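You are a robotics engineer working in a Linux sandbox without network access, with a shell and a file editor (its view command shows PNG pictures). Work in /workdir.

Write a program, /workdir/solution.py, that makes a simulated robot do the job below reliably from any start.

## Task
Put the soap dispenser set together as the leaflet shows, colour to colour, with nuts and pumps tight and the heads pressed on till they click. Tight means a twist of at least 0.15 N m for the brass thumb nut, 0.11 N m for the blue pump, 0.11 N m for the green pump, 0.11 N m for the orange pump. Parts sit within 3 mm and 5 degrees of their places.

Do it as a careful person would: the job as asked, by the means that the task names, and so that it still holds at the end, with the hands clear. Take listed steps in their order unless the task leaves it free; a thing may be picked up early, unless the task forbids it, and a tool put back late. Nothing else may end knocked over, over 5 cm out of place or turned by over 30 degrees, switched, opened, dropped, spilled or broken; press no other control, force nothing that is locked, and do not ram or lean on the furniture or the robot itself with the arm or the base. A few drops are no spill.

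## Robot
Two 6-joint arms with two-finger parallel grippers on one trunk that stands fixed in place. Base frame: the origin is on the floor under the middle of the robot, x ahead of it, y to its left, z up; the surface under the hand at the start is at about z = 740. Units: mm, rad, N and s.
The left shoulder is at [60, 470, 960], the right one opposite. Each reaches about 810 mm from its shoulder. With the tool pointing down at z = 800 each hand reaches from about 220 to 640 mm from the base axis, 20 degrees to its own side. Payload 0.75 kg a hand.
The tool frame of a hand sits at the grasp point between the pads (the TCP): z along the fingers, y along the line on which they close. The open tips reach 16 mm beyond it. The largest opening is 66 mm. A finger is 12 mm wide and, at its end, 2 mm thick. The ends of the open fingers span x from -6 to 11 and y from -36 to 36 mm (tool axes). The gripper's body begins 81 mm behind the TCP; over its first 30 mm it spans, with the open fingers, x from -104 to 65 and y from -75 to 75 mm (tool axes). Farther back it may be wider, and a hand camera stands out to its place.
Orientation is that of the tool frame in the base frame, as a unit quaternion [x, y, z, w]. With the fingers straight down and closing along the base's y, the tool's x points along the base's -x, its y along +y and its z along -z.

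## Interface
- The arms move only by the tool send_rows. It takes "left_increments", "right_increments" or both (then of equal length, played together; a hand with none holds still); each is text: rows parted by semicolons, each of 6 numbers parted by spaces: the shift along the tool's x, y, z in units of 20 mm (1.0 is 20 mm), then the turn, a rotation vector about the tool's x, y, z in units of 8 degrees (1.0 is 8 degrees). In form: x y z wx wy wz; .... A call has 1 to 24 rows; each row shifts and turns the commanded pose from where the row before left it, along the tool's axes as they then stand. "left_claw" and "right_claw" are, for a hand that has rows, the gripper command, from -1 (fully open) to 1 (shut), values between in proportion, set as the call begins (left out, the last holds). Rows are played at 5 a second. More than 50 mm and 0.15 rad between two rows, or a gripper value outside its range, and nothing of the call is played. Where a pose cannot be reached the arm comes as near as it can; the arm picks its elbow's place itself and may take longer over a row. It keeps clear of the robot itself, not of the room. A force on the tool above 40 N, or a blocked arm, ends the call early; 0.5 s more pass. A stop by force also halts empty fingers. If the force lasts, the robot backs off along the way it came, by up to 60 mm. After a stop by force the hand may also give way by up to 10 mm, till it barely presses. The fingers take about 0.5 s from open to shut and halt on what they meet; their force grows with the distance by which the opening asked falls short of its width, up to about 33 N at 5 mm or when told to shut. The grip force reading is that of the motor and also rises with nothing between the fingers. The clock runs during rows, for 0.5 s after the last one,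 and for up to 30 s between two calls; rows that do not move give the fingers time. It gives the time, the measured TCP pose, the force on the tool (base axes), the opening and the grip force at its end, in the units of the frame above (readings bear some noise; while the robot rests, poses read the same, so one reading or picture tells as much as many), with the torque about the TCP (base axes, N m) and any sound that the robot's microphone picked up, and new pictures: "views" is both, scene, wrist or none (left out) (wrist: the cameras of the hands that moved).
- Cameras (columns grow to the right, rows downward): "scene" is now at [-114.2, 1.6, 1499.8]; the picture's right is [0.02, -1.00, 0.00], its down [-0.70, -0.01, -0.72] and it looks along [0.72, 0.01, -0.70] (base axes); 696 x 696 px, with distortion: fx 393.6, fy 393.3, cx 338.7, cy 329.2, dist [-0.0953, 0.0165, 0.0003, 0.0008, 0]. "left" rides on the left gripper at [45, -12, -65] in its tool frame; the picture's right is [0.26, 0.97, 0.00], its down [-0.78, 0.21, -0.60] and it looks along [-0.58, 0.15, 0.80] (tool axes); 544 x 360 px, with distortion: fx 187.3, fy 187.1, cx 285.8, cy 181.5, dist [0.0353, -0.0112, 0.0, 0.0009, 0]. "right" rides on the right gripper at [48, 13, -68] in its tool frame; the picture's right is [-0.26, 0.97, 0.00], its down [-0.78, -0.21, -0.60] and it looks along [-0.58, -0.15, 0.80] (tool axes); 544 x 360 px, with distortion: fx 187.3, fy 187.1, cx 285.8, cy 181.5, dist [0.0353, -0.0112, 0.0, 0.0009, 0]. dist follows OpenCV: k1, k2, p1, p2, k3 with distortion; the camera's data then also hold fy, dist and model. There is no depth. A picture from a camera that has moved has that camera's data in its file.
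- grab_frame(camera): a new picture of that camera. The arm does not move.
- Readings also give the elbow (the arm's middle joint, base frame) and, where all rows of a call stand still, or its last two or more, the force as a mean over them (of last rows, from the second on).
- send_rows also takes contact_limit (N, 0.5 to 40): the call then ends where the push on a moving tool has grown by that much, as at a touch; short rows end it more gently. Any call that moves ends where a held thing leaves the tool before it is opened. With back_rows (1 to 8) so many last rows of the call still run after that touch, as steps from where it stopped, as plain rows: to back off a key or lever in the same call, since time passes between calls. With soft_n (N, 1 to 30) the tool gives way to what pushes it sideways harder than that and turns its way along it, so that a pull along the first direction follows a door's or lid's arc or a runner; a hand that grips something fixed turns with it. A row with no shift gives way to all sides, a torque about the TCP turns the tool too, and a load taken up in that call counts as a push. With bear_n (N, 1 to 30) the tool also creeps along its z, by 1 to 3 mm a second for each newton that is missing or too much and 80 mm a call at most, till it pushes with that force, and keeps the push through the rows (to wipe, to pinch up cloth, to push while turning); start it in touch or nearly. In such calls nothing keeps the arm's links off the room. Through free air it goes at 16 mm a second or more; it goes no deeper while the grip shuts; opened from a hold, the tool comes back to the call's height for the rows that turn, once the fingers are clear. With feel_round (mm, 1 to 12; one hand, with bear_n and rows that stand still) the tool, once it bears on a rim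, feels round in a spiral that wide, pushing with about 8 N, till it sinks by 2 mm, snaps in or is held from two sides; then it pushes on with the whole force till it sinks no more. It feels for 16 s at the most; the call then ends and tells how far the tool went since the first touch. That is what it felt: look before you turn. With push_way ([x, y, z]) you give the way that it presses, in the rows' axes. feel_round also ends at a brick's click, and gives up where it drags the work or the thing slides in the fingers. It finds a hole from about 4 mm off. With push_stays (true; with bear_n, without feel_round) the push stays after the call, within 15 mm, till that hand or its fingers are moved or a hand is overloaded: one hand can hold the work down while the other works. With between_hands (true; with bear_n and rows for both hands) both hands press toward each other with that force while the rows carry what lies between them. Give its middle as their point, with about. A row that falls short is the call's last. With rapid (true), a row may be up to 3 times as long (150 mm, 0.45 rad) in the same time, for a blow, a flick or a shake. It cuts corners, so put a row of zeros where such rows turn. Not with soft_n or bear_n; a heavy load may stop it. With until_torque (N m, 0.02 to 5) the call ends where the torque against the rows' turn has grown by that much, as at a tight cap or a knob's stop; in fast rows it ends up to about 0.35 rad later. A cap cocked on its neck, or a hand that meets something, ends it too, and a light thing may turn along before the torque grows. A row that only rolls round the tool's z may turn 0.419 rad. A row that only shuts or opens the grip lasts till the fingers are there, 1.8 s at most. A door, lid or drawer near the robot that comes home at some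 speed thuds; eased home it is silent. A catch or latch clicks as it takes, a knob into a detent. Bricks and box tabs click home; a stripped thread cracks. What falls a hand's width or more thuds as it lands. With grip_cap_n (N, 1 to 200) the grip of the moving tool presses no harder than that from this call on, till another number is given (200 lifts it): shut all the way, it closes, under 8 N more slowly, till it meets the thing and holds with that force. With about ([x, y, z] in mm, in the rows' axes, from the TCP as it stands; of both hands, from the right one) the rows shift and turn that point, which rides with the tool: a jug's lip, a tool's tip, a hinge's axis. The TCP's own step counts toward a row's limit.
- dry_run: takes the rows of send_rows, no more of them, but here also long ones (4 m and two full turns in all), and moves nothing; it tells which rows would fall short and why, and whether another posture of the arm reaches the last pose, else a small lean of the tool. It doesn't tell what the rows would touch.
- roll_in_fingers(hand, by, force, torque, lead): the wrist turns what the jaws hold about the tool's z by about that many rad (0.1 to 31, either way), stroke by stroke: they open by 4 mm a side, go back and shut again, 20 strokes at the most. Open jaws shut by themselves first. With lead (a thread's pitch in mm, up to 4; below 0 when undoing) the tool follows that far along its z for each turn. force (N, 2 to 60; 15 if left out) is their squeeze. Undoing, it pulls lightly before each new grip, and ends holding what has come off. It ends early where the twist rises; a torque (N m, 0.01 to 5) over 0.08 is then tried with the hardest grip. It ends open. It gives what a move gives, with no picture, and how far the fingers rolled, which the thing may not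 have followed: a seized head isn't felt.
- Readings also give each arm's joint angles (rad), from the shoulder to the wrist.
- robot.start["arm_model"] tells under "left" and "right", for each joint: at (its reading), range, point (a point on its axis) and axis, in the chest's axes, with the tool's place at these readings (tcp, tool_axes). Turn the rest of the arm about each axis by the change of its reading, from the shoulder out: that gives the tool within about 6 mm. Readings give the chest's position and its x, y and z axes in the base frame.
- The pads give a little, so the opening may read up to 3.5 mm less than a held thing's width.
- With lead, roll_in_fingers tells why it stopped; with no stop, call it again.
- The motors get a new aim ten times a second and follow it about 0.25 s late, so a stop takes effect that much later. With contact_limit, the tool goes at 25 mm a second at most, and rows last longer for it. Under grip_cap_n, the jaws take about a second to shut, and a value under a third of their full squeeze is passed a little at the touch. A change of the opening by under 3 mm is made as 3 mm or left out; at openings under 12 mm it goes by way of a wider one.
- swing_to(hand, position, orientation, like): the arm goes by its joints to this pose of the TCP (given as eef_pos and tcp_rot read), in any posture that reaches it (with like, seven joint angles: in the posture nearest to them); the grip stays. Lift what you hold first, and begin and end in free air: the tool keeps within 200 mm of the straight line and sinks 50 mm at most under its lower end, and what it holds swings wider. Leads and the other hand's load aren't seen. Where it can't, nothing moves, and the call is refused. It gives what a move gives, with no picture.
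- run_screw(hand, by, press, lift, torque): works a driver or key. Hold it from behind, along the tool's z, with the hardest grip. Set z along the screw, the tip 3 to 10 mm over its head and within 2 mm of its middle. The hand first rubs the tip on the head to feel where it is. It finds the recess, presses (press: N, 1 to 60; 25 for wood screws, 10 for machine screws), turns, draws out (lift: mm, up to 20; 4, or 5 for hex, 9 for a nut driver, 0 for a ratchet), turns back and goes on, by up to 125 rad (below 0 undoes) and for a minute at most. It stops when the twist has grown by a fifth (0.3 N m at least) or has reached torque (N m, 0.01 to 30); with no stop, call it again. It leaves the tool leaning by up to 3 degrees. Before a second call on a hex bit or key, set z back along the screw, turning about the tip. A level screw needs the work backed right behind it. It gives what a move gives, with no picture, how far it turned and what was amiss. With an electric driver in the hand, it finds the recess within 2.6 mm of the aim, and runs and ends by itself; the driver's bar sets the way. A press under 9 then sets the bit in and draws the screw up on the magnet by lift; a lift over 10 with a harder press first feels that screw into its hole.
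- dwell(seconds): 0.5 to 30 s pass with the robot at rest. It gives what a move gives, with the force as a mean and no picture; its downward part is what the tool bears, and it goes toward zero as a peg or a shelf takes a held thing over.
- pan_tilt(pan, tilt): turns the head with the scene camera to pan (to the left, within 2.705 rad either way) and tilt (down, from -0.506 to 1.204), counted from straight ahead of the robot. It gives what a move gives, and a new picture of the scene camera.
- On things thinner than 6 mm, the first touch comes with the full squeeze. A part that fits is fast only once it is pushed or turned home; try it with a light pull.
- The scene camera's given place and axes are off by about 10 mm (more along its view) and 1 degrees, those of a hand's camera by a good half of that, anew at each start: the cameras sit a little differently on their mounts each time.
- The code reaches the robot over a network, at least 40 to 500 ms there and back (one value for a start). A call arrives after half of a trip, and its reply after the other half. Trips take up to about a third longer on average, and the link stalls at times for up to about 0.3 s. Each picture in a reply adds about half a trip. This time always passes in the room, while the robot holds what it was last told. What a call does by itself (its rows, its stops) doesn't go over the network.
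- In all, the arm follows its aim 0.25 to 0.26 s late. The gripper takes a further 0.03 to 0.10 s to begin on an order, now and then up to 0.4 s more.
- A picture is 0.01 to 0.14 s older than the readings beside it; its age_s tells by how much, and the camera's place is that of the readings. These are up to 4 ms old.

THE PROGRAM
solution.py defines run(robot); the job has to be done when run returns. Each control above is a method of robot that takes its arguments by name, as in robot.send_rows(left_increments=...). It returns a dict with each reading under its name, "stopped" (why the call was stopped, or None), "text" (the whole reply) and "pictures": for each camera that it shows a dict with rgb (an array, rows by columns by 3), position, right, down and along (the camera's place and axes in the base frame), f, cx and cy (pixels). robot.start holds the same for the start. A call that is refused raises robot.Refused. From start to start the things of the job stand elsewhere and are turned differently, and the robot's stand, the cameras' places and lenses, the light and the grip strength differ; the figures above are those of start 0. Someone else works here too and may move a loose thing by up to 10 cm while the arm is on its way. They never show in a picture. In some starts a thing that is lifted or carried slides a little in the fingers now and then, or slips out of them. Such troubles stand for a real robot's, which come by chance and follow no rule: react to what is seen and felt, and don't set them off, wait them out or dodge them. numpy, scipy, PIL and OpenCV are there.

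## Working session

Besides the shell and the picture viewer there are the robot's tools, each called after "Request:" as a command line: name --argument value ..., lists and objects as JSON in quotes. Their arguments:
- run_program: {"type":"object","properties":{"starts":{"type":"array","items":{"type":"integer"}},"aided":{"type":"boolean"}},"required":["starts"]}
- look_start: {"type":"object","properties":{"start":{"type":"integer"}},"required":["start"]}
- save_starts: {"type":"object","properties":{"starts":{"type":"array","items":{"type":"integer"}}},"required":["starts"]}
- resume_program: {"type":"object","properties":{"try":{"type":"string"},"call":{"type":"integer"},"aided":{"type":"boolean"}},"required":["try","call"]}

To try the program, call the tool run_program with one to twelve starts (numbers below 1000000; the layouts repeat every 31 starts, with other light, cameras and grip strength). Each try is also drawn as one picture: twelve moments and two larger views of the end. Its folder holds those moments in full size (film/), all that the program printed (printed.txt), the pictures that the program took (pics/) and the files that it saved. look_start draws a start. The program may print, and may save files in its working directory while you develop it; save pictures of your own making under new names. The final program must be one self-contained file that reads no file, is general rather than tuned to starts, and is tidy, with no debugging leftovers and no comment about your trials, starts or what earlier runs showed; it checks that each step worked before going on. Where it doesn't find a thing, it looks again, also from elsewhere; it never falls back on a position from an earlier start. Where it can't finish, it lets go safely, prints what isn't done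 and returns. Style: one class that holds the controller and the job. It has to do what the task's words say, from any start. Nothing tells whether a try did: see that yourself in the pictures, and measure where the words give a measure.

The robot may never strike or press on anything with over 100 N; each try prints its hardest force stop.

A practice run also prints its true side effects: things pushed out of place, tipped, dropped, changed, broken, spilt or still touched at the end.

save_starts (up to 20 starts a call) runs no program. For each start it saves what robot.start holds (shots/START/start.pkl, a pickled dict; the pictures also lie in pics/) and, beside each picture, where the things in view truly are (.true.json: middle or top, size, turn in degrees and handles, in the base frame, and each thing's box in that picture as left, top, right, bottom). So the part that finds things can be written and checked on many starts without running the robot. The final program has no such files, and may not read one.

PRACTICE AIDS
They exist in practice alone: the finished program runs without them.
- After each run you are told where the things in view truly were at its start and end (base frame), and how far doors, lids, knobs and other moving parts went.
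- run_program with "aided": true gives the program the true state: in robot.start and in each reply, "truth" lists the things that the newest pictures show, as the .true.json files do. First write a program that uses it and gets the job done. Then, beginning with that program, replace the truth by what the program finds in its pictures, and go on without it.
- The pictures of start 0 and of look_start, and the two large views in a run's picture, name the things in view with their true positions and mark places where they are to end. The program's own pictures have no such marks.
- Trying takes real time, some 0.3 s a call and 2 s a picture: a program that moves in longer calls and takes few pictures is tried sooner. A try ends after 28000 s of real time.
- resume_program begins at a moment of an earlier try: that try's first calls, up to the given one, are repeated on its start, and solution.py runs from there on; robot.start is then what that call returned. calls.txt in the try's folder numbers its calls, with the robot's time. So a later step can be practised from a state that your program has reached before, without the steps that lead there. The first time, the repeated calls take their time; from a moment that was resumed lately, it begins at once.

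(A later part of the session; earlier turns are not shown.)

```bash
cd /workdir && cat src/e_*.py
```

```text
# --------------------------------------------------------------- the program

STIFFNESS = np.array([72.0, 230, 260, 80, 90, 10.4])
SAG = np.array([0, 3.0, 2.15, 8, 8, 0]) / 1000
FRICTION = np.array([2.3, 3.8, 3.3, 3, 3.3, 2.6]) / 1000
FRICTION_UNDER_LOAD = 0.0015
ROW_UNITS = np.r_[[20.0] * 3, [np.radians(8)] * 3]
BAR_WEIGHT, FULL_GRIP = 2.8, 200
NO_PUSH = np.zeros(6)
ORDER = ([f"{colour} bottle" for colour in COLOURS[::-1]] + ["neck bar", "left nut", "right nut"]
         + [f"{colour} {kind}" for kind in ("pump", "head") for colour in COLOURS])

# Heights above its seat at which a part hovers, is stirred and has surely entered.
MOUTHS = {"bottle": (27, 15, 8), "bar": (29, 13.5, 6.5), "nut": (11, 5, 3), "pump": (15, 5, 5), "head": (8, 2, 0.7)}
# Heights of a pump above its seat with the tube's tip over the neck, past its rim, past the bar's level and deep inside,
# each with the share of a trial's offset that is kept there.
TUBE_LEVELS = {116: 1, 101: 1, 78: 1, 50: 0.5, 26: 0}
# The offsets at which the tube is tried, across and along the fingers' closing line; it is least sure across it.
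TUBE_TRIALS = ((0, 0), (8, 0), (-8, 0), (0, 7), (0, -7), (16, 0), (-16, 0), (9, 7), (-9, -7), (9, -7), (-9, 7), (24, 0), (-24, 0))
# How far apart a part is tried, and how it is stirred: the radius and rounds of a spiral, a turn,
# and the pushes (N) during it and after it.
Stir = namedtuple("Stir", "apart radius rounds turn push shove")
STIRS = {"bottle": Stir(2, 2.0, 1, 0.04, 0, 0), "bar": Stir(1, 1.2, 1, 0.008, 0, 0), "nut": Stir(1, 2.5, 2, 0, 2.5, 3),
         "pump": Stir(1, 1.8, 1, 0, 0, 0), "head": Stir(1, 2.0, 1, 0, 2.5, 9)}
# Where a part enters by little, the top of its counterpart is felt first: how far aside, and how high above the seat.
RIMS = {"nut": (5.0, 6.0), "head": (6.0, 3.0)}
# A thread's travel and pitch, the grips (N) that run it down and tighten it, and the twist (N m) to reach.
THREADS = {"nut": Record(travel=6.5, pitch=1.0, light=12, firm=18, firmest=30, tight=0.2),
           "pump": Record(travel=4.4, pitch=3.0, light=9, firm=15, firmest=24, tight=0.15)}
SNUG, LONG_STROKE, SHORT_STROKE = 0.06, 3.3, 0.8
BOTTLE_PLAY = np.radians(5.5)
SNAP_TRAVEL, SNAP_FORCES, HOME_FORCE = 9.0, (25, 30, 35, 38), 20
# How far a fixture may be dragged out of the way at a time, and how far off it may be left.
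DRAGS = {"pump holder": Record(distances=(20, 40, 70, 110, 160), leeway=30), "stand": Record(distances=(16, 28, 40), leeway=38)}
# Heights at which a part that has got away may have come to lie: on the stand's base, on a bottle, on the bar.
LEDGES = (TABLE + 30, TABLE + 70, TABLE + 113)
CREEP = 10.0
Setback = RuntimeError


class Assembler:
    """Holds the controller, what is known of the table, and the job."""

    def __init__(self, robot):
        self.robot = robot
        self.reading = robot.start
        self.arms = {}
        for hand in HANDS:
            q = self.read_joints(hand)
            self.arms[hand] = Record(offset=np.zeros(6), mount=MOUNTS[hand], aim=q - SAG * gravity_torque(hand, q),
                                     goal=q, drag=np.zeros(6), push=np.zeros(6),
                                     held=None, grip=None, hold=None, sight=None, blocked=[])
        self.things, self.homes, self.area = {}, {}, None
        self.fitted, self.fast, self.done, self.lost = [], set(), [], set()
        self.sunk, self.dragged, self.searched = dict.fromkeys(ORDER, 0.0), {}, set()
        self.trying, self.failed = None, []
        self.floor = TABLE + 125

    # ---- moving the arms

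    def read_joints(self, hand):
        """The motors' angles, refined by the finer reading of the tool's place."""
        q = np.delete(np.array(self.reading[hand + "_joint angles"], float), 2)
        place = forward(hand, q)[:3, 3]
        J = jacobian(hand, q, place)[:3]
        return q + J.T @ np.linalg.solve(J @ J.T + 2e4 * np.eye(3), self.reading[hand + "_eef_pos"] - place)

    def joints(self, hand):
        return self.read_joints(hand) + self.arms[hand].offset

    def tool(self, hand):
        return forward(hand, self.joints(hand))

    def target(self, hand):
        return forward(hand, self.arms[hand].goal)

    def gap(self, hand):
        return float(self.reading[hand + "_finger_gap"])

    def note(self, reply):
        if "time" in reply:
            self.reading = reply
        return reply

    def command_for(self, hand, q):
        """The motors' aim that brings the soft joints to q, against weight, friction and the wanted push."""
        arm = self.arms[hand]
        wrench = arm.push + np.r_[0, 0, BAR_WEIGHT * (arm.held == "neck bar"), 0, 0, 0]
        torque = jacobian(hand, q, apply(forward(hand, q), PAD)).T @ (wrench * [0.001, 0.001, 0.001, 1, 1, 1])
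        load = gravity_torque(hand, q)
        friction = FRICTION + FRICTION_UNDER_LOAD * np.abs(load - torque)
        return q - arm.offset - SAG * load + arm.drag * friction + torque / STIFFNESS

    def note_stop(self, hand):
        """A stop leaves the motors aiming at about where the arm has got to; the next swing makes that exact."""
        arm = self.arms[hand]
        arm.goal, arm.drag, arm.push = self.joints(hand), np.zeros(6), np.zeros(6)
        arm.aim = self.command_for(hand, arm.goal)

    def send(self, hand, aims, **options):
        """Plays a list of the motors' aims; a stop is a setback, unless it is the one on torque that was asked for."""
        arm = self.arms[hand]
        poses = [forward(hand, aim) for aim in [arm.aim] + aims]
        rows = []
        for before, after in zip(poses, poses[1:]):
            step = to_vector(inverse(before) @ after)
            parts = int(max(np.linalg.norm(step[:3]) / 48, np.linalg.norm(step[3:]) / 0.145)) + 1
            marks = [between(before, after, k / parts) for k in range(parts + 1)]
            rows += [to_vector(inverse(a) @ b) / ROW_UNITS for a, b in zip(marks, marks[1:])]
        arm.aim = aims[-1]
        for first in range(0, len(rows), 24):
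            text = "; ".join(" ".join(f"{value:.5f}" for value in row) for row in rows[first:first + 24])
            reply = self.note(self.robot.send_rows(**{hand + "_increments": text}, **options))
            if reply["stopped"] or "out of reach" in reply["text"]:
                self.note_stop(hand)
                if "torque grew" in (reply["stopped"] or ""):
                    break
                raise Setback(f"the {hand} arm stopped: {reply['stopped'] or 'out of reach'}")
        return reply

    def play(self, hand, path, push=None, **options):
        """Moves through joint angles; a push (N and N m, base axes) is given for each of them or for the last."""
        arm = self.arms[hand]
        pushes = arm.push if push is None else np.array(push, float)
        if pushes.ndim == 1:
            pushes = np.linspace(arm.push, pushes, len(path) + 1)[1:]
        aims = []
        for q, arm.push in zip(path, pushes):
            arm.drag = np.clip(arm.drag + (q - arm.goal) / 0.0012, -1, 1)
            arm.goal = q
            aims.append(self.command_for(hand, q))
        return self.send(hand, aims, **options)

    def follow(self, hand, poses, **options):
        path = joint_path(hand, poses, self.arms[hand].goal, JOINT_SPARE)
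        if path is None:
            raise Setback(f"the {hand} arm can't follow its way")
        return self.play(hand, path, **options)

    def slide(self, hand, T, step=20.0, **options):
        """Moves the tool along a straight line."""
        return self.follow(hand, straight(self.target(hand), T, step), **options)

    def settle(self, hand):
        """Corrects what the soft joints fell short, by their readings; much of that means an obstacle."""
        arm = self.arms[hand]
        extra = np.zeros(6)
        for count in range(4):
            miss = np.linalg.norm((apply(self.target(hand), PAD) - apply(self.tool(hand), PAD)) * [1, 1, 0.6])
            if miss < 1.2 or count == 3:
                break
            short = arm.goal - self.joints(hand)
            extra = (extra + 0.5 * np.clip(short, -0.008, 0.008)) * (arm.drag * np.sign(short) > 0.9)
            arm.drag = np.clip(short / 0.002, -1, 1)
            self.send(hand, [self.command_for(hand, arm.goal) + extra])
        if miss > 5:
            raise Setback(f"something is in the {hand} hand's way")

    def swing(self, hand, q):
        """Goes by the joints, in shorter swings if need be; this also sets the commanded pose anew."""
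        arm = self.arms[hand]
        length = np.abs((q - arm.goal) * SWEEP).max()
        if length < 1:
            arm.drag = np.clip((q - self.joints(hand)) / 0.002, -1, 1)
            aim = self.command_for(hand, q)
            T = forward(hand, aim)
            try:
                reply = self.note(self.robot.swing_to(
                    hand=hand, position=T[:3, 3].tolist(), like=np.insert(aim, 2, 0).tolist(),
                    orientation=Rotation.from_matrix(T[:3, :3]).as_quat().tolist()))
            except self.robot.Refused as refusal:
                if length < 0.08:
                    raise Setback(f"the {hand} arm can't swing: {refusal}") from None
            else:
                arm.aim, arm.goal = aim, q
                if reply["stopped"]:
                    self.note_stop(hand)
                    raise Setback(f"the {hand} arm stopped: {reply['stopped']}")
                return
        halfway = [arm.goal + share * (q - arm.goal) for share in (0.5, 0.35, 0.65)]
        self.swing(hand, max(halfway, key=lambda stop: min(abs(stop[4]), 0.3)))
        self.swing(hand, q)

    def set_gap(self, hand, gap, rows=2, **options):
        claw = float(np.clip(1 - 2 * gap / OPEN, -1, 1))
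        return self.send(hand, [self.arms[hand].aim] * rows, **{hand + "_claw": claw}, **options)

    def look(self, hand):
        """A new view of a hand's camera, with the fingers blanked out."""
        arm = self.arms[hand]
        view = new_view(self.send(hand, [arm.aim], views="wrist")["pictures"][hand], arm.mount)
        paint(view.hidden, view, finger_ends(self.gap(hand)).pieces + finger_roots(self.gap(hand)), np.eye(4))
        view.hidden = cv2.dilate(view.hidden, np.ones((7, 7), np.uint8))
        view.hand, view.joints = hand, self.read_joints(hand)
        view.T = camera_pose(view, arm.offset, arm.mount)
        if self.gap(hand) > OPEN - 3:
            arm.sight = Record(K=view.K, lens=view.lens, hidden=view.hidden)
        if arm.held:
            self.measure_grip(hand, view)
        return view

    def measure_grip(self, hand, view):
        """Finds the held part in the fingers, and blanks it out of the view."""
        arm, tool = self.arms[hand], self.tool(hand)
        thing, hold = self.things[arm.held], arm.hold
        if self.is_empty(hand):
            raise Setback(f"the {arm.held} isn't in the fingers")
        if arm.held not in ORDER:
            return
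        fit = fit_grip(view, thing.shape, tool, hold.grip, hold.swell, self.obstacles())
        hold.unseen = 0 if fit.share > 0.3 else hold.unseen + 1
        if not hold.unseen:
            arm.grip = inverse(tool) @ fit.T
            if fit.slid or not hold.swell:
                hold.grip, hold.swell = arm.grip, (fit.swell, 0.4)
        thing.T = tool @ arm.grip
        covered = paint(np.zeros_like(view.hidden), view, thing.shape.pieces, thing.T)
        view.hidden = view.hidden | cv2.dilate(covered, np.ones((7, 7), np.uint8))

    def is_empty(self, hand):
        return self.gap(hand) < max(self.arms[hand].hold.move.width - 8, 0.8)

    def obstacles(self, *left_out):
        """What stands on the table, but for what a hand holds and the names that are left out."""
        held = [arm.held for arm in self.arms.values()]
        return [thing for name, thing in self.things.items() if name not in held and name not in left_out]

    def balls(self, hand):
        """The hand with what it holds."""
        arm = self.arms[hand]
        balls = hand_balls(round(self.gap(hand)))
        return np.vstack([balls, carried(self.things[arm.held].shape, arm.grip)]) if arm.held else balls

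    def withdraw(self, hand):
        """Draws the hand, with what it holds, out into the open; not in a direction in which that has just failed."""
        arm, T = self.arms[hand], self.target(hand)
        ways = [way for way in (ways_up(T) if arm.held else ways_back(T))
                if all(unit(way[-1]) @ tried < 0.97 for tried in arm.blocked)]
        way = next(filter(None, (way_out(hand, arm.goal, self.balls(hand), self.obstacles(), ways, tolerance)
                                 for tolerance in (1, 4, 10, 40))), None)
        if way is None:
            arm.blocked = []
            return self.swing(hand, raised(hand, arm.goal, STANDOFF))
        arm.blocked.append(unit((way.stops[-1] - T)[:3, 3]))
        for stop in way.stops:
            self.slide(hand, stop, 10)
        arm.blocked = []

    def swing_clear(self, hand, q):
        """Swings to joint angles by a way that is free, if need be after drawing back."""
        for count in range(2):
            if count:
                self.withdraw(hand)
            way = route(hand, self.arms[hand].goal, q, self.balls(hand), self.obstacles(), self.floor)
            for stop in way or ():
                self.swing(hand, stop)
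            if way:
                return
        raise Setback(f"the {hand} arm has no free way")

    def park(self, hand):
        if np.abs(self.arms[hand].goal - PARKED).max() > 0.1:
            self.swing_clear(hand, PARKED)

    def travel(self, hand, q):
        """Goes to joint angles, with the other arm out of the way."""
        self.park(OTHER[hand])
        self.swing_clear(hand, q)
```

```bash
cd /workdir && cat src/g_*.py
```

```text
    # ---- taking things up and putting them down

    def refit(self, name, views, spread=None, least=0.35):
        """Fits a thing anew to views from near by; the fit says whether it is seen about where it was thought to be."""
        thing = self.things[name]
        if spread is None and (thing.shape.kind not in RESTING or thing.shape is BAR):
            spread = (4, 4, 0.8, 0.002, 0.002, 0.02)
        T = thing.T
        if name in self.fitted:
            T = self.upright(name)
        elif thing.shape.kind not in RESTING:
            T = pose(rot_z(heading(T)), np.r_[T[:2, 3], TABLE])
        parts = [part for part in self.fitted if name == "stand" and part not in self.lost and SHAPES[part].kind != "head"
                 and (part in self.fast or SHAPES[part].kind not in THREADS)]
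        shape = stand_with(*((part, self.sunk[part]) for part in parts)) if parts else thing.shape
        blockers = self.obstacles(name, *self.lost, *parts)

        def fit_from(start):
            return fit_part(views, shape, start, spread, reaches=(9, 6, 4, 3, 2), blockers=blockers)

        fit = fit_from(T)
        if name == "stand" and 0.1 < fit.share < 0.5:
            rivals = [fit_from(nudged(T, np.r_[way, 0, 0, turn])) for way in ring(8, 8, 0, sides=6) for turn in (0.025, -0.025)]
            fit = max([fit] + rivals, key=lambda rival: rival.share + 0.12 * (rival is fit))
        fit.seen = fit.share > least
        if fit.seen:
            self.place(name, fit.T)
        return fit

    def upright(self, name):
        """The pose of a fitted part, level and at the height that its seat gives it."""
        T = self.things[name].T
        return pose(rot_z(heading(T)), np.r_[T[:2, 3], self.seat_of(name)[2, 3] - self.sunk[name]])

    def glimpse(self, name, views):
        """Refits a thing, and first the stand if it is fitted to that."""
        if name not in self.fitted:
            return self.refit(name, views)
        stand, fit = self.refit("stand", views), self.refit(name, views, (2, 2, 2, 0.01, 0.01, 0.1))
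        fit.absent = stand.absent
        return fit

    def sight(self, name, views):
        """Refits a thing that has to be there.

        The stand may be hidden once it has been looked for; a part that has stirred may have toppled.
        """
        fit = self.glimpse(name, views)
        if name in ["stand"] + self.fitted:
            there = fit.seen or ("stand" in self.searched and not fit.absent)
        else:
            stirred = name in ORDER and (fit.share < 0.55 or np.linalg.norm(fit.x[:3]) > 6)
            there = fit.seen and not (stirred and name not in self.searched)
        if not there:
            self.lost.update([name] + ["stand"] * (name in self.fitted))
            raise Setback(f"the {name} isn't as it was")

    def peek(self, hand, name, view):
        """A view from a little aside, where the held part hides less of a thing."""
        thing, T = self.things[name], self.target(hand)

        def shown(way):
            moved = Record(**{**vars(view), "T": shifted(view.T, way)})
            return len(outline(moved, thing.shape, thing.T, self.obstacles(name))[0])

        for way in sorted(ring(65, 65, 10, sides=8), key=shown, reverse=True):
            if way_out(hand, self.arms[hand].goal, self.balls(hand), self.obstacles(), [[way]]):
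                self.slide(hand, shifted(T, way), 12)
                view = self.look(hand)
                self.slide(hand, T, 12)
                break
        return view

    def ranked(self, moves):
        """Moves from the best to the worst; those like one that has gone wrong cost more."""
        for move in moves:
            move.cost += 3 * sum(move.hand == bad.hand and np.abs(move.q - bad.q).max() < 0.35 for bad in self.failed)
        return sorted(moves, key=lambda move: move.cost)

    def reach_for(self, name, move):
        """Brings the open hand round a thing, correcting by sight."""
        hand, thing, self.trying = move.hand, self.things[name], move
        self.set_gap(hand, move.opening)
        self.travel(hand, move.entry.q)
        views = [self.look(hand)]
        self.sight(name, views)
        for stop in move.entry.stops[-2::-1]:
            self.slide(hand, thing.T @ inverse(move.T) @ stop, 10)
            views.append(self.look(hand))
            self.sight(name, views)
        for other, neighbour in self.things.items():
            near = np.linalg.norm(apply(neighbour.T, neighbour.shape.corners) - thing.T[:3, 3], axis=1).min() < 110
            if near and other not in (name, "leaflet", *self.fitted) and name not in self.fitted:
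                self.refit(other, views, least=0.5)
        way = straight(self.target(hand), thing.T @ move.grasp, 8)
        if clearance(hand_balls(move.opening), np.array(way), self.obstacles()).min() < 0.3:
            raise Setback(f"there is no room to take the {name} that way")
        self.follow(hand, way)
        self.settle(hand)

    def take(self, name, move):
        """Grips a thing and measures how it sits in the fingers."""
        hand, arm, thing = move.hand, self.arms[move.hand], self.things[name]
        self.reach_for(name, move)
        self.set_gap(hand, 0, grip_cap_n=FULL_GRIP)
        arm.held, arm.grip = name, inverse(self.tool(hand)) @ thing.T
        arm.grip[1, 3] -= apply(arm.grip, apply(move.grasp, PAD))[1]
        arm.hold = Record(move=move, grip=arm.grip, swell=None, unseen=0)
        return self.look(hand)

    def pick_up(self, name, move):
        self.take(name, move)
        self.withdraw(move.hand)
        self.look_at_hold(move.hand, self.arms[move.hand].grip)

    def let_go(self, hand):
        """Takes the strain off the arm and opens the fingers."""
        arm = self.arms[hand]
        self.place(arm.held, self.tool(hand) @ arm.grip)
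        arm.held = None
        self.play(hand, [self.joints(hand)] * 2, push=NO_PUSH)
        self.set_gap(hand, arm.hold.move.opening)

    def give_up_hold(self, hand):
        """Marks a hold as unfit for seating, so that the part is taken anew; False if that was tried often enough."""
        move = self.arms[hand].hold.move
        if not move.fits or len(self.failed) > 3:
            return False
        move.fits = False
        self.failed.append(move)
        return True

    def look_at_hold(self, hand, grip):
        """A new view; it is a setback if the held part has slipped far from a grip, or its hold can't be trusted."""
        view, arm = self.look(hand), self.arms[hand]
        slid = np.linalg.norm(apply(arm.grip @ arm.hold.move.grasp, PAD) - PAD)
        if (arm.hold.unseen > 1 or slid > 7.5) and self.give_up_hold(hand):
            raise Setback(f"the {arm.held} isn't held well enough")
        slip = to_vector(pose(None, -PAD) @ arm.grip @ inverse(grip) @ pose(None, PAD))
        if np.linalg.norm(slip[:3]) > 7 or np.linalg.norm(slip[3:]) > 0.2:
            raise Setback(f"the {arm.held} has slipped in the fingers")
        return view

    def hold_table(self, hand, grip):
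        """A grip of the held part, as a table of grasps."""
        arm = self.arms[hand]
        row = Record(**{**vars(arm.hold.move), "pose": inverse(grip), "cost": 0})
        return table_of(self.things[arm.held].shape.kind, [row])

    def stopover(self, hand, later=None):
        """The best way to lay the held part down, to be taken up anew or later on.

        A pump that is held by its tube droops, and is righted by the table.
        """
        arm = self.arms[hand]
        thing, things, taken = self.things[arm.held], self.obstacles(), arm.hold.move
        hold = self.hold_table(hand, inverse(taken.grasp) if taken.width < 5 else arm.grip)
        if thing.shape is BAR:
            places = [(0, self.homes[arm.held])]
        else:
            places = free_places(thing.shape, taken.T, things + (later or []), self.area)
        fittings = fitting_costs(thing.shape, self.goals(arm.held), later or things)
        stops = stopovers(thing.shape, places, [(hand, hold, 0)], fittings, later or things)
        return first_free(self.ranked(put_moves(hand, hold, stops, things, 40, DETOUR)), thing.shape, things)

    def lay_down(self, hand, move):
        """Lays the held part down; with no move for it, back where it was taken from."""
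        arm = self.arms[hand]
        move = self.trying = move or arm.hold.move
        name, thing, grip = arm.held, self.things[arm.held], arm.grip
        self.travel(hand, move.lift.q)
        self.look_at_hold(hand, grip)
        tool = move.T @ move.grasp
        floor, lowest = (apply(T, thing.shape.corners)[:, 2].min() for T in (move.T, tool @ arm.grip))
        with suppress(Setback):
            for stop in move.lift.stops[-2::-1]:
                self.slide(hand, stop, 10)
            self.slide(hand, shifted(tool, (np.clip(max(floor, TABLE) - lowest, -5, 8) - 1.5) * UP), 6)
        if np.linalg.norm((self.tool(hand) - tool)[:3, 3]) > 25:
            raise Setback(f"the {name} can't be laid down there")
        self.let_go(hand)
        thing.T = move.T
        self.lost.add(name)
        self.withdraw(hand)
        self.search(name)

    # ---- fitting the parts

    def support_of(self, name):
        colour, kind = name.split()
        return {"pump": colour + " bottle", "head": colour + " pump"}.get(kind, "stand")

    def seat_of(self, name):
        """Where a part sits before it is tightened or pressed; pumps and heads go by what bears them."""
        seat = self.things["stand"].T @ pose(None, (0, *SEATS[name]))
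        support = self.support_of(name)
        if support in self.fitted:
            bearer = self.things[support]
            seat[:2, 3] = apply(bearer.T, (0, 0, bearer.shape.high[2]))[:2]
        return seat

    def goals(self, name):
        """The poses in which a part may be seated, each with a cost. A head can be turned to the front afterwards."""
        seat = self.seat_of(name)
        if SHAPES[name].kind != "head":
            return [(0, seat)]
        return [(abs(turn) / 150 + 1.5 * (turn != 0), seat @ pose(rot_z(np.radians(180 + turn)))) for turn in range(-180, 180, 30)]

    def fitting(self, hand):
        """The best way to bring the held part down onto its seat."""
        name = self.arms[hand].held
        hold, lift = self.hold_table(hand, self.arms[hand].grip), LIFT[SHAPES[name].kind]
        for move in self.ranked(put_moves(hand, hold, self.goals(name), self.obstacles(), lift, hold.fitting)):
            tool = forward(hand, move.q)
            move.rise = joint_path(hand, straight(tool, shifted(tool, (lift + 10) * UP), 15), move.q)
            if move.rise:
                return move
        return None

    def seated(self, hand):
        """The tool's pose with the held part on its seat."""
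        arm = self.arms[hand]
        return self.seat_of(arm.held) @ arm.hold.on_seat @ inverse(arm.grip)

    def off_seat(self, hand):
        """How far the held part is from its seat."""
        return ((self.tool(hand) - self.seated(hand)) @ self.arms[hand].grip)[:3, 3]

    def peck(self, hand, goal, mouth, stir):
        """Lifts the tool, lowers it toward a goal, stirs, and lowers it on."""
        hover, stirred, _ = mouth
        start, above = self.target(hand), shifted(goal, hover * UP)
        stops = [start, shifted(start, max(above[2, 3] - start[2, 3], 0) * UP), above, shifted(goal, stirred * UP)]
        poses = [T for a, b, step in zip(stops, stops[1:], (6, 8, 3)) for T in straight(a, b, step)]
        pushes = [0] * len(poses)
        for a in np.arange(1, 8 * stir.rounds + 1) * np.pi / 4:
            aside = stir.radius * min(a / (1.5 + 9 * (stir.rounds - 1)), 1) * np.array([np.cos(a), np.sin(a), 0])
            poses.append(shifted(turned_about(stops[-1], apply(goal, PAD), stir.turn * np.sin(2 * a)), aside))
            pushes.append(stir.push)
        poses += [stops[-1]] * 2 if stir.shove else straight(stops[-1], shifted(goal, (stirred - 3) * UP), 3)
        pushes += [stir.shove] * (len(poses) - len(pushes))
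        self.follow(hand, poses, push=np.outer(pushes, [0, 0, -1, 0, 0, 0]))

    def hover(self, hand, height):
        """Holds the part over its seat and looks at both."""
        arm = self.arms[hand]
        self.slide(hand, shifted(self.seated(hand), height * UP), 8, push=NO_PUSH)
        arm.hold.views = arm.hold.views[-2:] + [self.look_at_hold(hand, arm.hold.planned)]
        self.glimpse(self.support_of(arm.held), arm.hold.views)

    def lower_tube(self, hand):
        """Feels for the neck with a pump's tube, which is only in it if nothing stops it or holds it aside."""
        top, across = max(TUBE_LEVELS), self.target(hand)[:3, 1] * [1, 1, 0]
        for count, (ahead, aside) in enumerate(TUBE_TRIALS):
            if count % 3 == 0:
                self.hover(hand, top)
            trial = ahead * np.cross(across, UP) + aside * across
            for height, share in TUBE_LEVELS.items():
                aim = height * UP + share * trial
                self.slide(hand, shifted(self.seated(hand), aim), 5)
                miss = self.off_seat(hand) - aim
                if height < top and (miss[2] > 4.5 or np.linalg.norm(miss) > 6):
                    self.slide(hand, shifted(self.seated(hand), trial + top * UP), 8)
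                    break
            else:
                return
        raise Setback("the tube doesn't find the neck")

    def enter(self, hand):
        """Feels for the mouth that the held part has to pass, along a widening spiral, and sets the part home."""
        arm = self.arms[hand]
        kind = SHAPES[arm.held].kind
        mouth, stir = MOUTHS[kind], STIRS[kind]
        hover, stirred, entered = mouth
        for count in range(15):
            if count % 4 == 0:
                self.hover(hand, hover)
            if count % 4 == 0 and kind in RIMS:
                aside, top = RIMS[kind]
                goal = self.seated(hand)
                self.peck(hand, shifted(goal, aside * (-1) ** (count // 4) * goal[:3, 1]), mouth, stir._replace(rounds=0))
                arm.hold.on_seat[2, 3] = np.clip(arm.hold.on_seat[2, 3] + self.off_seat(hand)[2] - top, -3.5, 4.5)
            way = np.array([np.cos(2.4 * count), np.sin(2.4 * count), 0])
            self.peck(hand, shifted(self.seated(hand), stir.apart * np.sqrt(count) * way), mouth, stir)
            if entered < self.off_seat(hand)[2] < stirred and not stir.shove:
                self.slide(hand, shifted(self.seated(hand), self.off_seat(hand) * [1, 1, 0] + (entered - 5) * UP), 4)
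            if self.off_seat(hand)[2] < entered:
                break
        else:
            raise Setback(f"the {arm.held} doesn't go in")
        for _ in range(3):
            self.slide(hand, shifted(self.seated(hand), self.off_seat(hand) * [1, 1, 0] - 2.5 * UP), 4, push=NO_PUSH)
            if self.off_seat(hand)[2] < 2:
                break
            self.peck(hand, self.target(hand), (0, 0, 3), stir)

    def seat(self, name, move):
        """Sets the held part on its counterpart, by sight and by feel. A head stays in the fingers to be pressed on."""
        hand, arm, kind, self.trying = move.hand, self.arms[move.hand], SHAPES[name].kind, move
        hold, support = arm.hold, self.support_of(name)
        spin = pose(rot_z(heading(inverse(self.seat_of(name)) @ move.T)))
        hold.on_seat, hold.planned = spin.copy(), arm.grip
        self.travel(hand, move.rise[-1])
        hold.views = [self.look_at_hold(hand, hold.planned)]
        if kind == "bar" or not self.glimpse(support, hold.views).seen:
            hold.views.append(self.peek(hand, support, hold.views[0]))
            self.sight(support, hold.views)
        try:
            if kind == "pump":
                self.lower_tube(hand)
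            self.enter(hand)
        except Setback:
            self.lost.add("stand")
            self.give_up_hold(hand)
            rise = forward(hand, move.rise[-1])[2, 3] - self.target(hand)[2, 3]
            self.slide(hand, shifted(self.target(hand), rise * UP), 8, push=NO_PUSH)
            raise
        self.fitted.append(name)
        self.things[name].T, self.sunk[name] = self.seat_of(name) @ spin, 0.0
        if kind != "head" or move.width != TURNED_WIDTH[kind] or lean(self.tool(hand)) < 115:
            self.let_go(hand)
            self.things[name].T = self.seat_of(name) @ spin
            self.leave(hand, name)

    def sits(self, name, views, least=0.4):
        """Whether a part is seen to sit upright in its place."""
        self.refit("stand", views)
        fit = self.refit(name, views, (2, 2, 4, 0.03, 0.03, 0.1), least)
        off = fit.T[:3, 3] - self.seat_of(name)[:3, 3] + self.sunk[name] * UP
        highest = max(MOUTHS[SHAPES[name].kind][2], 5)
        return fit.seen and np.abs(off[:2]).max() < 6 and -8 < off[2] < highest and lean(fit.T) < 6

    def leave(self, hand, name):
        """Draws the open hand back from a fitted part, and checks that it sits right."""
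        self.withdraw(hand)
        if not self.sits(name, [self.look(hand)], 0.5):
            self.lost.update((name, "stand"))
            raise Setback(f"the {name} doesn't seem to sit right")
        self.things[name].T = self.upright(name)

    # ---- turning and pressing

    def swing_round(self, hand, axis, angle, step=0.14, **options):
        """Turns the tool about the vertical through a point, and tells how far it got."""
        start = self.target(hand)
        turns = np.linspace(0, angle, int(abs(angle) / step) + 2)[1:]
        self.follow(hand, [turned_about(start, axis, turn) for turn in turns], **options)
        return angle / 2 + wrap(heading(self.target(hand) @ inverse(start)) - angle / 2)

    def best_turn(self, name, angles):
        thing, things = self.things[name], self.obstacles(name)
        move = first_free(self.ranked(turn_moves(thing.shape, thing.T, angles, things)), thing.shape, things, False)
        if move is None:
            raise Setback(f"no hand can turn the {name}")
        return move

    def tighten(self, name):
        """Runs a nut or pump down with a light grip till it is snug, then turns it firmly till it twice holds the twist."""
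        thing, thread = self.things[name], THREADS[SHAPES[name].kind]
        move = self.best_turn(name, [-LONG_STROKE])
        hand, firm = move.hand, thread.firm
        snug, proofs, turned = False, 0, 0.0
        self.reach_for(name, move)
        while turned < 4 * np.pi * thread.travel / thread.pitch + 6 * SHORT_STROKE:
            self.centre_on(name, move)
            self.set_gap(hand, 0, grip_cap_n=firm if snug else thread.light)
            gap = self.gap(hand)
            if gap < move.width - 6:
                self.lost.update((name, "stand"))
                raise Setback(f"the fingers miss the {name}")
            angle = self.swing_round(hand, thing.T[:3, 3], max(move.angle, -SHORT_STROKE) if snug else move.angle,
                                     SHORT_STROKE / 23.5 if snug else 0.14, until_torque=thread.tight if snug else SNUG)
            stopped, turned = bool(self.reading["stopped"]), turned - angle
            self.sunk[name] = min(self.sunk[name] - angle * thread.pitch / (2 * np.pi), thread.travel)
            far_down = self.sunk[name] > 0.8 * thread.travel
            held = stopped or (far_down and self.gap(hand) < gap - 1.2)
            if snug and not stopped:
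                firm = min(1.25 * firm, thread.firmest)
            proofs = proofs + held if snug else 0
            snug = held or (snug and far_down)
            self.set_gap(hand, move.opening)
            if stopped:
                self.swing(hand, self.joints(hand))
            if proofs == 2:
                if self.sunk[name] < thread.travel / 3 and not self.failed:
                    raise Setback(f"the {name} stops too early")
                self.fast.add(name)
                self.sunk[name] = thread.travel
                return self.leave(hand, name)
            self.swing_round(hand, thing.T[:3, 3], -angle)
        raise Setback(f"the {name} doesn't get tight")

    def centre_on(self, name, move):
        """Sets the open hand on a part's axis, a little toward where the stand began, so that it doesn't wander."""
        hand, thing = move.hand, self.things[name]
        self.glimpse(name, [self.look(hand)])
        thing.T = pose(move.T[:3, :3], self.upright(name)[:3, 3])
        home = apply(self.homes["stand"], (0, *SEATS[name])) - thing.T[:3, 3]
        self.slide(hand, shifted(thing.T @ move.grasp, np.clip(0.25 * home, -2, 2) * [1, 1, 0]), 5)
        self.settle(hand)

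    def askew(self, name):
        """The turn that brings a head's spout to the front."""
        return wrap(heading(self.things["stand"].T) + np.pi - heading(self.things[name].T))

    def press_on(self, name):
        """Presses a seated head down till it clicks, in the grip that it came in or in a new one."""
        for _ in range(3):
            if not self.holder_of(name):
                self.take(name, self.best_turn(name, [0.2, -0.2]))
            hand = self.holder_of(name)
            if any(self.press(hand, force) for force in SNAP_FORCES):
                self.fast.add(name)
                self.sunk[name] = SNAP_TRAVEL
            self.swing(hand, self.joints(hand))
            self.let_go(hand)
            self.leave(hand, name)
            if name in self.fast:
                return
        raise Setback(f"the {name} doesn't click")

    def face_front(self, name):
        """Turns a head's spout to the front, and presses it right down, where it can't stand askew.

        The bottle goes along as far as its play in the well lets it. So the last turns take it to the end of that play,
        and from there to the middle.
        """
        thing = self.things[name]
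        for _ in range(7):
            angle = self.askew(name)
            ways = [way + np.sign(way) * 2 * BOTTLE_PLAY for way in (angle, angle - 2 * np.pi * np.sign(angle))]
            move = self.best_turn(name, ways)
            hand = move.hand
            self.take(name, move)
            self.swing_round(hand, thing.T[:3, 3], move.angle)
            self.refit("stand", [self.look(hand)])
            near = abs(self.askew(name)) < 0.3
            if near:
                self.press(hand, HOME_FORCE)
                side = np.sign(self.askew(name))
                for beyond in (-1.3 * side * BOTTLE_PLAY, side * BOTTLE_PLAY, 0):
                    self.swing_round(hand, thing.T[:3, 3], self.askew(name) + beyond, 0.04)
                    self.refit("stand", [self.look(hand)])
            self.let_go(hand)
            self.leave(hand, name)
            if near and abs(self.askew(name)) < np.radians(3):
                return
        raise Setback(f"the {name} doesn't face the front")

    def press(self, hand, force):
        """Presses straight down and eases off again in one move; True if that made a click."""
        pushes = np.outer([0.2, 0.4, 0.6, 0.7, 0.8, 0.9, 1, 1, 1, 0.8, 0.6, 0.4, 0.2, 0, 0], [0, 0, -force, 0, 0, 0])
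        down = joint_path(hand, [shifted(self.tool(hand), -3 * UP)], self.arms[hand].goal)
        try:
            self.play(hand, down * len(pushes), push=pushes)
        except Setback as setback:
            print(setback)
        return "snap" in self.reading["text"]
```

```bash
cd /workdir && cat src/h_*.py src/z_run.py; cat src/f_*.py
```

```text
    # ---- the job

    def holder_of(self, name):
        return next((hand for hand, arm in self.arms.items() if arm.held == name), None)

    def best_pick(self, name, later=None):
        thing, things = self.things[name], self.obstacles(name)
        return first_free(self.ranked(pick_moves(thing.shape, thing.T, self.goals(name), things, later, self.area)),
                          thing.shape, things)

    def fetch(self, name, later=None):
        """Gets a part into a hand, unless it is in one."""
        for _ in range(5):
            if self.holder_of(name):
                return self.holder_of(name)
            move = self.best_pick(name, later)
            if move:
                self.pick_up(name, move)
            else:
                self.make_way(name)
        raise Setback(f"the {name} can't be got at")

    def make_way(self, name):
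        """Looks again at a part that the hands can't get at, or else moves the thing that keeps them from it."""
        if name not in self.searched:
            return self.search(name)
        thing = self.things[name]
        costs = {}
        for other in [other for other in ORDER + list(DRAGS) if other != name and other not in self.fitted]:
            room = clearance(part_balls(thing.shape), thing.T[None], [self.things[other]], floor=0, ample=140)[0]
            if room < 140:
                cost = min(pick_cost(thing.shape, thing.T, self.obstacles(name, other)), 50)
                costs[other] = cost + room / 30 + 10 * (other in self.searched)
        for other in sorted(costs, key=costs.get):
            if other in DRAGS:
                move = self.best_drag(other, self.freeing_goals(other, name))
                if move:
                    return self.clear_and_drag(other, move)
            elif costs[other] < 60 and self.best_pick(other, self.obstacles(other)):
                return self.set_aside(other, self.obstacles(other))
        raise Setback(f"the {name} can't be got at")

    def after_drag(self, name, goal, part):
        """A part's pose and the things around it, once a fixture has been dragged to a goal."""
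        fixture = self.things[name]
        motion = goal @ inverse(fixture.T)
        after = {key: Record(shape=other.shape, T=motion @ other.T) if key == name or rides_on(fixture, other) else other
                 for key, other in self.things.items()}
        return after.pop(part).T, list(after.values())

    def clear_and_drag(self, name, move):
        """Drags a fixture out of the way; but first sets aside a part that it would shut in."""
        for part in [part for part in ORDER if part not in self.fitted]:
            thing, (T, later) = self.things[part], self.after_drag(name, move.goal, part)
            if (pick_cost(thing.shape, T, later) > max(pick_cost(thing.shape, thing.T, self.obstacles(part)) + 2, 6)
                    and self.best_pick(part, later)):
                return self.set_aside(part, later)
        self.dragged.setdefault(name, self.things[name].T)
        return self.drag(name, move)

    def freeing_goals(self, name, part):
        """Where to drag a fixture so that a part can be taken, the best place first."""
        fixture, goals = self.things[name], []
        for far in DRAGS[name].distances:
            for goal in drag_goals(fixture, far):
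                inside = (self.area[:, :2] @ goal[:2, 3] + self.area[:, 2]).max() < 70
                if inside and sweeps_clear(fixture, goal, self.obstacles(name)):
                    cost = pick_cost(SHAPES[part], *self.after_drag(name, goal, part))
                    goals.append((cost + far / 50 + 2 * abs(heading(goal @ inverse(fixture.T))), goal))
            if sum(cost < 6 for cost, _ in goals) > 2:
                break
        return [goal for cost, goal in sorted(goals, key=lambda entry: entry[0])[:25] if np.isfinite(cost)]

    def best_drag(self, name, goals):
        """The grasp that drags a fixture to the first of some goals that an arm can bring it to."""
        fixture, things = self.things[name], self.obstacles(name)
        for goal in goals:
            move = first_free(self.ranked(drag_moves(fixture, goal, things)), fixture.shape, things, False)
            if move:
                move.goal = goal
                return move
        return None

    def drag(self, name, move):
        """Drags a fixture over the table, with what lies on it."""
        hand, fixture = move.hand, self.things[name]
        riders = [key for key in ORDER if key not in self.fitted and rides_on(fixture, self.things[key])]
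        self.take(name, move)
        start, hold = fixture.T, inverse(fixture.T) @ self.target(hand)
        goal = pose(rot_z(heading(move.goal @ inverse(start))) @ start[:3, :3], np.r_[move.goal[:2, 3], start[2, 3]])
        self.lost.update([name] + riders)
        self.follow(hand, [T @ hold for T in straight(start, goal, 6)])
        behind = apply(self.target(hand), PAD) - apply(self.tool(hand), PAD)
        self.slide(hand, shifted(self.target(hand), behind * [1, 1, 0]), 4)
        self.let_go(hand)
        for key in riders:
            self.things[key].T = fixture.T @ inverse(start) @ self.things[key].T
        self.withdraw(hand)
        for key in [name] + riders:
            self.search(key)
        self.homes[name] = fixture.T

    def put_back(self, name):
        """Drags a fixture that was in the way back to where it stood, if need be in stages."""
        fixture, home = self.things[name], self.dragged[name]

        def astray(T):
            return max(np.linalg.norm((home - T)[:2, 3]) / DRAGS[name].leeway,
                       abs(wrap(heading(home) - heading(T), np.pi)) / np.radians(18))

        for _ in range(5):
            if astray(fixture.T) < 1:
                return
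            goals = [goal for far in DRAGS[name].distances for goal in drag_goals(fixture, far)]
            if fixture.shape is not STAND:
                back = nudged(fixture.T, np.r_[(home - fixture.T)[:2, 3], 0, 0, 0, wrap(heading(home) - heading(fixture.T), np.pi)])
                goals += [shifted(back, way) for way in [0, *ring(10, 10, 0, sides=8), *ring(22, 22, 0, sides=8)]]
            move = self.best_drag(name, (goal for goal in sorted(goals, key=astray)[:60] if astray(goal) < astray(fixture.T) - 0.25
                                         and sweeps_clear(fixture, goal, self.obstacles(name))))
            if move is None:
                break
            self.drag(name, move)
        raise Setback(f"the {name} can't be put back")

    def set_aside(self, name, later):
        hand = self.fetch(name, later)
        move = self.stopover(hand, later)
        self.lay_down(hand, move)
        if move is None:
            raise Setback(f"there is no place for the {name}")

    def by_its_turn(self, name):
        """The things around a part when its turn comes, with the stand having crept toward it."""
        off = apply(inverse(self.things["stand"].T), self.things[name].T[:3, 3])
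        creep = self.things["stand"].T[:3, :3] @ unit(np.r_[off[0], off[1] - np.clip(off[1], -160, 160), 0]) * CREEP
        places = {key: min(self.goals(key), key=lambda goal: goal[0])[1] for key in ORDER[:ORDER.index(name)]}
        places["stand"] = self.things["stand"].T
        return [Record(shape=other.shape, T=shifted(places[key], creep)) if key in places else other
                for key, other in self.things.items() if key != name]

    def keep_in_reach(self, name):
        """Moves a part that would be hard to get at when its turn comes."""
        thing, later = self.things[name], self.by_its_turn(name)
        now = pick_cost(thing.shape, thing.T, self.obstacles(name))
        if self.holder_of(name) or pick_cost(thing.shape, thing.T, later) > np.clip(now + 3, 8, 12):
            self.set_aside(name, later)

    def fit(self, name):
        """Seats a part, by way of the table where the first grip won't do, and makes it fast."""
        for _ in range(5):
            if name in self.fitted:
                break
            hand = self.fetch(name)
            direct = self.fitting(hand)
            detour = None if direct and direct.cost < DETOUR + 5 else self.stopover(hand)
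            if direct and (detour is None or direct.cost < detour.cost):
                self.seat(name, direct)
            else:
                self.lay_down(hand, detour)
                self.failed += [] if detour else [self.trying]
        if name not in self.fitted:
            raise Setback(f"the {name} can't be brought to its place")
        kind = SHAPES[name].kind
        if kind in THREADS and name not in self.fast:
            self.tighten(name)
        if kind == "head" and name not in self.fast:
            self.press_on(name)
        if kind == "head":
            self.face_front(name)
        self.done.append(name)

    def free_hands(self):
        """Notes what isn't held any more, lets go of what is fixed, and draws the hands back from it."""
        for hand, arm in self.arms.items():
            if np.abs(arm.goal - PARKED).max() < 0.1 and not arm.held:
                continue
            self.play(hand, [self.joints(hand)] * 3, push=NO_PUSH)
            if arm.held:
                self.place(arm.held, self.tool(hand) @ arm.grip)
                if self.is_empty(hand):
                    self.lost.add(arm.held)
                    arm.held = None
                elif arm.held in self.fitted or arm.held not in ORDER:
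                    self.let_go(hand)
            if not arm.held and self.gap(hand) < 32:
                self.set_gap(hand, self.gap(hand) + SLACK)
            self.swing(hand, self.joints(hand))
            if clearance(self.balls(hand), self.target(hand)[None], self.obstacles())[0] < 15:
                self.withdraw(hand)

    def empty_hands(self, kept=None):
        for hand, arm in self.arms.items():
            if arm.held not in (None, kept):
                self.lay_down(hand, self.stopover(hand))

    def recover(self, subject=None):
        """After a setback: gets the hands clear, looks for what has got away, and puts down all but the step's subject."""
        self.free_hands()
        for name in sorted(self.lost, key=list(SHAPES).index):
            self.search(name)
        self.empty_hands(subject)

    def attempt(self, step, *arguments):
        """Runs a step, and after a setback again."""
        self.failed, self.searched = [], set()
        for count in range(8):
            self.trying = None
            try:
                if count:
                    self.recover(*arguments)
                return step(*arguments)
            except (Setback, ValueError, self.robot.Refused) as setback:
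                print(setback)
                reason = str(setback)
                self.failed += [self.trying] if self.trying else []
        raise Setback(reason)

    def assemble(self):
        self.attempt(self.survey)
        for name in ORDER[4:]:
            self.attempt(self.keep_in_reach, name)
        for name in ORDER:
            self.attempt(self.fit, name)

    def rest_arms(self):
        self.empty_hands()
        for hand in HANDS:
            self.park(hand)

    def work(self):
        """Does the job; where it can't, it leaves all in a safe state and says what is left."""
        left = []
        try:
            self.assemble()
        except Setback as setback:
            left.append(f"{setback}; not fitted: " + ", ".join(name for name in ORDER if name not in self.done))
            self.lost.clear()
            with suppress(Setback):
                self.free_hands()
        for step in [(self.rest_arms,)] + [(self.put_back, name) for name in self.dragged] + [(self.rest_arms,)]:
            try:
                self.attempt(*step)
            except Setback as setback:
                left.append(str(setback))
        print("Not done: " + "; ".join(left) if left else "The set is put together.")


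def run(robot):
    Assembler(robot).work()

    # ---- finding the stand, calibrating and surveying

    def find_stand(self):
        """Finds the stand roughly with the head's camera."""
        for pan, tilt in ((0, 0.85), (0.3, 0.75), (-0.3, 0.75)):
            picture = self.note(self.robot.pan_tilt(pan=pan, tilt=tilt))["pictures"]["scene"]
            axes = np.array([picture[name] for name in ("right", "down", "along")]).T
            view = new_view(picture, pose(axes, picture["position"]), near=False)
            fit = find_plate([view], STAND, TABLE, *WORKSPACE)
            if fit.share > 0.4:
                self.things["stand"] = Record(shape=STAND, T=fit.T)
                self.things["leaflet"] = Record(shape=LEAFLET, T=find_leaflet([view], fit.T))
                return
        raise Setback("the stand is not to be seen")

    def view_stand(self, hand, count=10):
        """Views of the stand from postures that differ as much as they can, each with the stand's edges in it."""
        stand = self.things["stand"].T
        target = apply(stand, (0, -40 * MIRROR[hand], 30))
        poses = aimed_at(target, 215, range(-180, 180, 20), (5, 20, 35, 50), range(-180, 180, 45))
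        q, cost = rate(hand, poses, hand_balls(OPEN), self.obstacles(), self.floor, least=25)
        q, poses = q[cost < 3], poses[cost < 3]
        marks = np.c_[q * [5, 3, 3, 0.8, 1.5, 0.7], 3 * poses[:, :2, 2]]
        chosen = [np.argmax(np.linalg.norm(marks - marks.mean(0), axis=1))]
        while len(chosen) < count:
            chosen.append(np.argmax(np.linalg.norm(marks[:, None] - marks[chosen], axis=2).min(1)))
        views = []
        for view in self.tour(hand, q[chosen]):
            rough = max((fit_shape([view], STAND, lambda x: nudged(T, x), (12, 12, 12, 0.05, 0.05, 0.05), (9, 6, 4, 3, 2))
                         for T in plate_guesses([view], STAND, TABLE, stand[:2, 3], (70, 70))), key=lambda fit: fit.share)
            view.match = match_edges(view, STAND, rough.T, 2) if rough.share > 0.35 else None
            views.append(view)
        return views

    def tour(self, hand, stops):
        """Views from postures, the nearest one next; those that can't be got at are left out."""
        stops = list(stops)
        while stops:
            q = stops.pop(np.argmin([np.abs((q - self.arms[hand].goal) * SWEEP).sum() for q in stops]))
            try:
                self.travel(hand, q)
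            except Setback:
                continue
            yield self.look(hand)

    def calibrate(self, views):
        """Fits both arms' joint offsets and camera mounts, and the stand's pose, to views of the stand."""
        first = self.things["stand"].T
        fingers = {hand: match_fingers([view for view in views if view.hand == hand], MOUNTS[hand]) for hand in HANDS}

        def unpack(x):
            return ({hand: (x[at:at + 6], nudged(MOUNTS[hand], x[at + 6:at + 12])) for hand, at in zip(HANDS, (3, 15))},
                    nudged(first, np.r_[x[:2], 0, 0, 0, x[2]]))

        def gaps(x):
            arms, stand = unpack(x)
            return np.concatenate([edge_gaps(view.match, inverse(camera_pose(view, *arms[view.hand])) @ stand)
                                   for view in views if view.match]
                                  + [edge_gaps(fingers[hand], inverse(arms[hand][1])) for hand in HANDS])

        spread = np.r_[25, 25, 0.03, np.tile([0.018, 0.008, 0.008, 0.05, 0.03, 0.035, 6, 5, 6, 0.008, 0.008, 0.008], 2)]
        x = zero = np.zeros(len(spread))
        for tolerance, reach in ((30, 0), (8, 0), (3, 4), (1.5, 2), (1.0, 2), (0.8, 0)):
            x = robust_fit(gaps, x, zero, spread, tolerance)
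            arms, stand = unpack(x)
            for view in views if reach else ():
                view.T = camera_pose(view, *arms[view.hand])
                view.match = match_edges(view, STAND, stand, reach)
        for hand, arm in self.arms.items():
            arm.goal = arm.goal - arm.offset + arms[hand][0]
            arm.offset, arm.mount = arms[hand]
        leaflet = self.things["leaflet"]
        self.things["stand"].T, leaflet.T = stand, stand @ inverse(first) @ leaflet.T
        return min(fit_level([view for view in views if view.hand == hand], STAND, stand, reaches=(2,)).share
                   for hand in HANDS)

    def view_table(self, hand, cells, count, distances=(190, 230)):
        """Views that between them show points on the table from near by, from above and more than once."""
        sight = self.arms[hand].sight
        poses = []
        for spot in cells[np.linspace(0, len(cells) - 1, min(len(cells), 14)).astype(int)]:
            toward = np.degrees(np.arctan2(*(spot - SHOULDER[hand])[1::-1]))
            poses += [aimed_at(spot, distance, toward + np.array([0, 30, -30]), range(0, 61, 15),
                               (0, 60, -60, 120, -120, 160, -160)) for distance in distances]
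        poses = np.vstack(poses)
        q, cost = rate(hand, poses, hand_balls(OPEN), self.obstacles(), self.floor, least=25)
        able = np.argsort(cost)[:min(np.isfinite(cost).sum(), 700)]
        quality = np.zeros((len(able), len(cells)))
        tall = [thing for thing in self.obstacles() if thing.shape.high[2] > 100]
        for row, T in zip(quality, poses[able]):
            sight.T = T @ self.arms[hand].mount
            rays = sight.T[:3, 3] - cells
            distance = np.linalg.norm(rays, axis=1)
            shown = in_sight(sight, project(sight, cells), 20) & (rays @ sight.T[:3, 2] < 0)
            shown[shown] = unobstructed(sight, cells[shown], tall, 8)
            row[:] = shown * np.clip(2 - distance / 280, 0, 1) * np.minimum(1.2 * rays[:, 2] / distance, 1)
        need, stops = np.ones(len(cells)), []
        for _ in range(min(count, len(able))):
            best = np.argmax(quality @ need / (1 + 0.04 * cost[able]))
            stops.append(q[able[best]])
            need *= 1 - 0.65 * quality[best]
            quality[np.linalg.norm(poses[able, :3, 3] - poses[able[best], :3, 3], axis=1) < 30] *= 0.5
        return list(self.tour(hand, stops))

    def view_area(self, centre, reach, count):
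        """Views of a stretch of the table, each empty hand taking its own side."""
        cells = level_grid(centre, reach, TABLE + 12, 40).reshape(-1, 3)
        views = []
        for hand in [hand for hand in HANDS if not self.arms[hand].held]:
            side = cells if self.arms[OTHER[hand]].held else cells[MIRROR[hand] * cells[:, 1] < 30]
            if len(side) > len(cells) / 4:
                self.set_gap(hand, OPEN)
                views += self.view_table(hand, side, count)
        return views

    def place(self, name, T):
        """Notes where a thing is; what is fitted to the stand goes with it."""
        motion = T @ inverse(self.things[name].T)
        self.things[name].T = T
        for other in self.fitted if name == "stand" else ():
            self.things[other].T = motion @ self.things[other].T

    def locate(self, name, views, centre, reach, floors=(None,)):
        """Finds a thing in views of a stretch of the table, a part also on floors above it; False if it doesn't show."""
        shape, others = SHAPES[name], self.obstacles(name, *self.lost)
        if shape.kind in RESTING and shape is not BAR:
            fit = max(filter(None, (find_part(views, shape, others, centre, reach, floor) for floor in floors)),
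                      key=lambda fit: fit.score, default=None)
            found = fit is not None and fit.score > (0.4 if floors[0] else 0.3)
        else:
            heights = (TABLE + REST.high[2], TABLE) if shape is BAR else (TABLE,)
            fit = max((find_plate(views, shape, height, centre, reach, others) for height in heights),
                      key=lambda fit: fit.share)
            found = fit.share > (0.55 if shape is BAR else 0.35)
        if found:
            self.things.setdefault(name, Record(shape=shape, T=fit.T))
            self.place(name, fit.T)
        return found

    def is_on_seat(self, name, views):
        """Whether a part that was last seen by its seat is there still, seated or perched on the mouth."""
        if name not in ORDER or not self.homes or self.support_of(name) not in ["stand"] + self.fitted:
            return False
        thing, seat = self.things[name], self.seat_of(name)
        if np.linalg.norm((thing.T - seat)[:2, 3]) > 40:
            return False
        last, views = thing.T, best_views(views, apply(seat, thing.shape.middle), 4)
        turn = heading(inverse(seat) @ last) if thing.shape.kind == "head" else 0
        thing.T = seat @ pose(rot_z(turn), -self.sunk[name] * UP)
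        if views and self.sits(name, views):
            self.fitted += [name] * (name not in self.fitted)
            thing.T = self.upright(name)
            return True
        thing.T = last
        if name in self.fitted:
            self.fitted.remove(name)
            self.fast.discard(name)
        return bool(views) and self.refit(name, views, (5, 5, 8, 0.15, 0.15, 0.15), 0.55).seen

    def search(self, name):
        """Looks for a thing where it was last seen, then all over the table, and also on top of other things."""
        areas = [(*WORKSPACE, 11), (WORKSPACE[0], np.add(WORKSPACE[1], 40), 14)]
        if name in self.things:
            thing = self.things[name]
            areas.insert(0, (apply(thing.T, thing.shape.middle)[:2], (130, 130), 5))
        views = []
        self.floor = TABLE + SHAPES[name].high[2]
        for centre, reach, count in areas:
            views += self.view_area(centre, reach, count)
            if views and (self.is_on_seat(name, views) or self.locate(name, views, centre, reach)
                          or (count > 5 and self.locate(name, views, centre, reach, LEDGES))):
                self.lost.discard(name)
                self.searched.add(name)
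                self.floor = TABLE
                return
        raise Setback(f"the {name} is not to be found")

    def survey(self):
        """Calibrates the arms and finds all things on the table."""
        for hand in HANDS:
            self.set_gap(hand, OPEN)
            self.park(hand)
        self.find_stand()
        views = []
        for hand in HANDS:
            views += self.view_stand(hand)
        if self.calibrate(views) < 0.4:
            raise Setback("the arms and the stand don't agree")
        views += self.view_area(*WORKSPACE, 11)
        self.things["leaflet"].T = find_leaflet(views, self.things["stand"].T)
        missing = [name for name in list(SHAPES)[1:] if not self.locate(name, views, *WORKSPACE)]
        toppled = [name for name, thing in self.things.items() if lean(thing.T) > 45 and thing.shape.kind != "pump"]
        for name in missing + toppled:
            self.search(name)
        self.things["rest"] = Record(shape=REST, T=shifted(self.things["neck bar"].T, -REST.high[2] * UP))
        self.things["left nut"], self.things["right nut"] = sorted(
            (self.things["left nut"], self.things["right nut"]), key=lambda nut: -nut.T[1, 3])
        self.homes = {name: thing.T for name, thing in self.things.items()}
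        self.area = ConvexHull([apply(thing.T, thing.shape.middle)[:2] for thing in self.obstacles("leaflet")]).equations
        self.floor = TABLE
```

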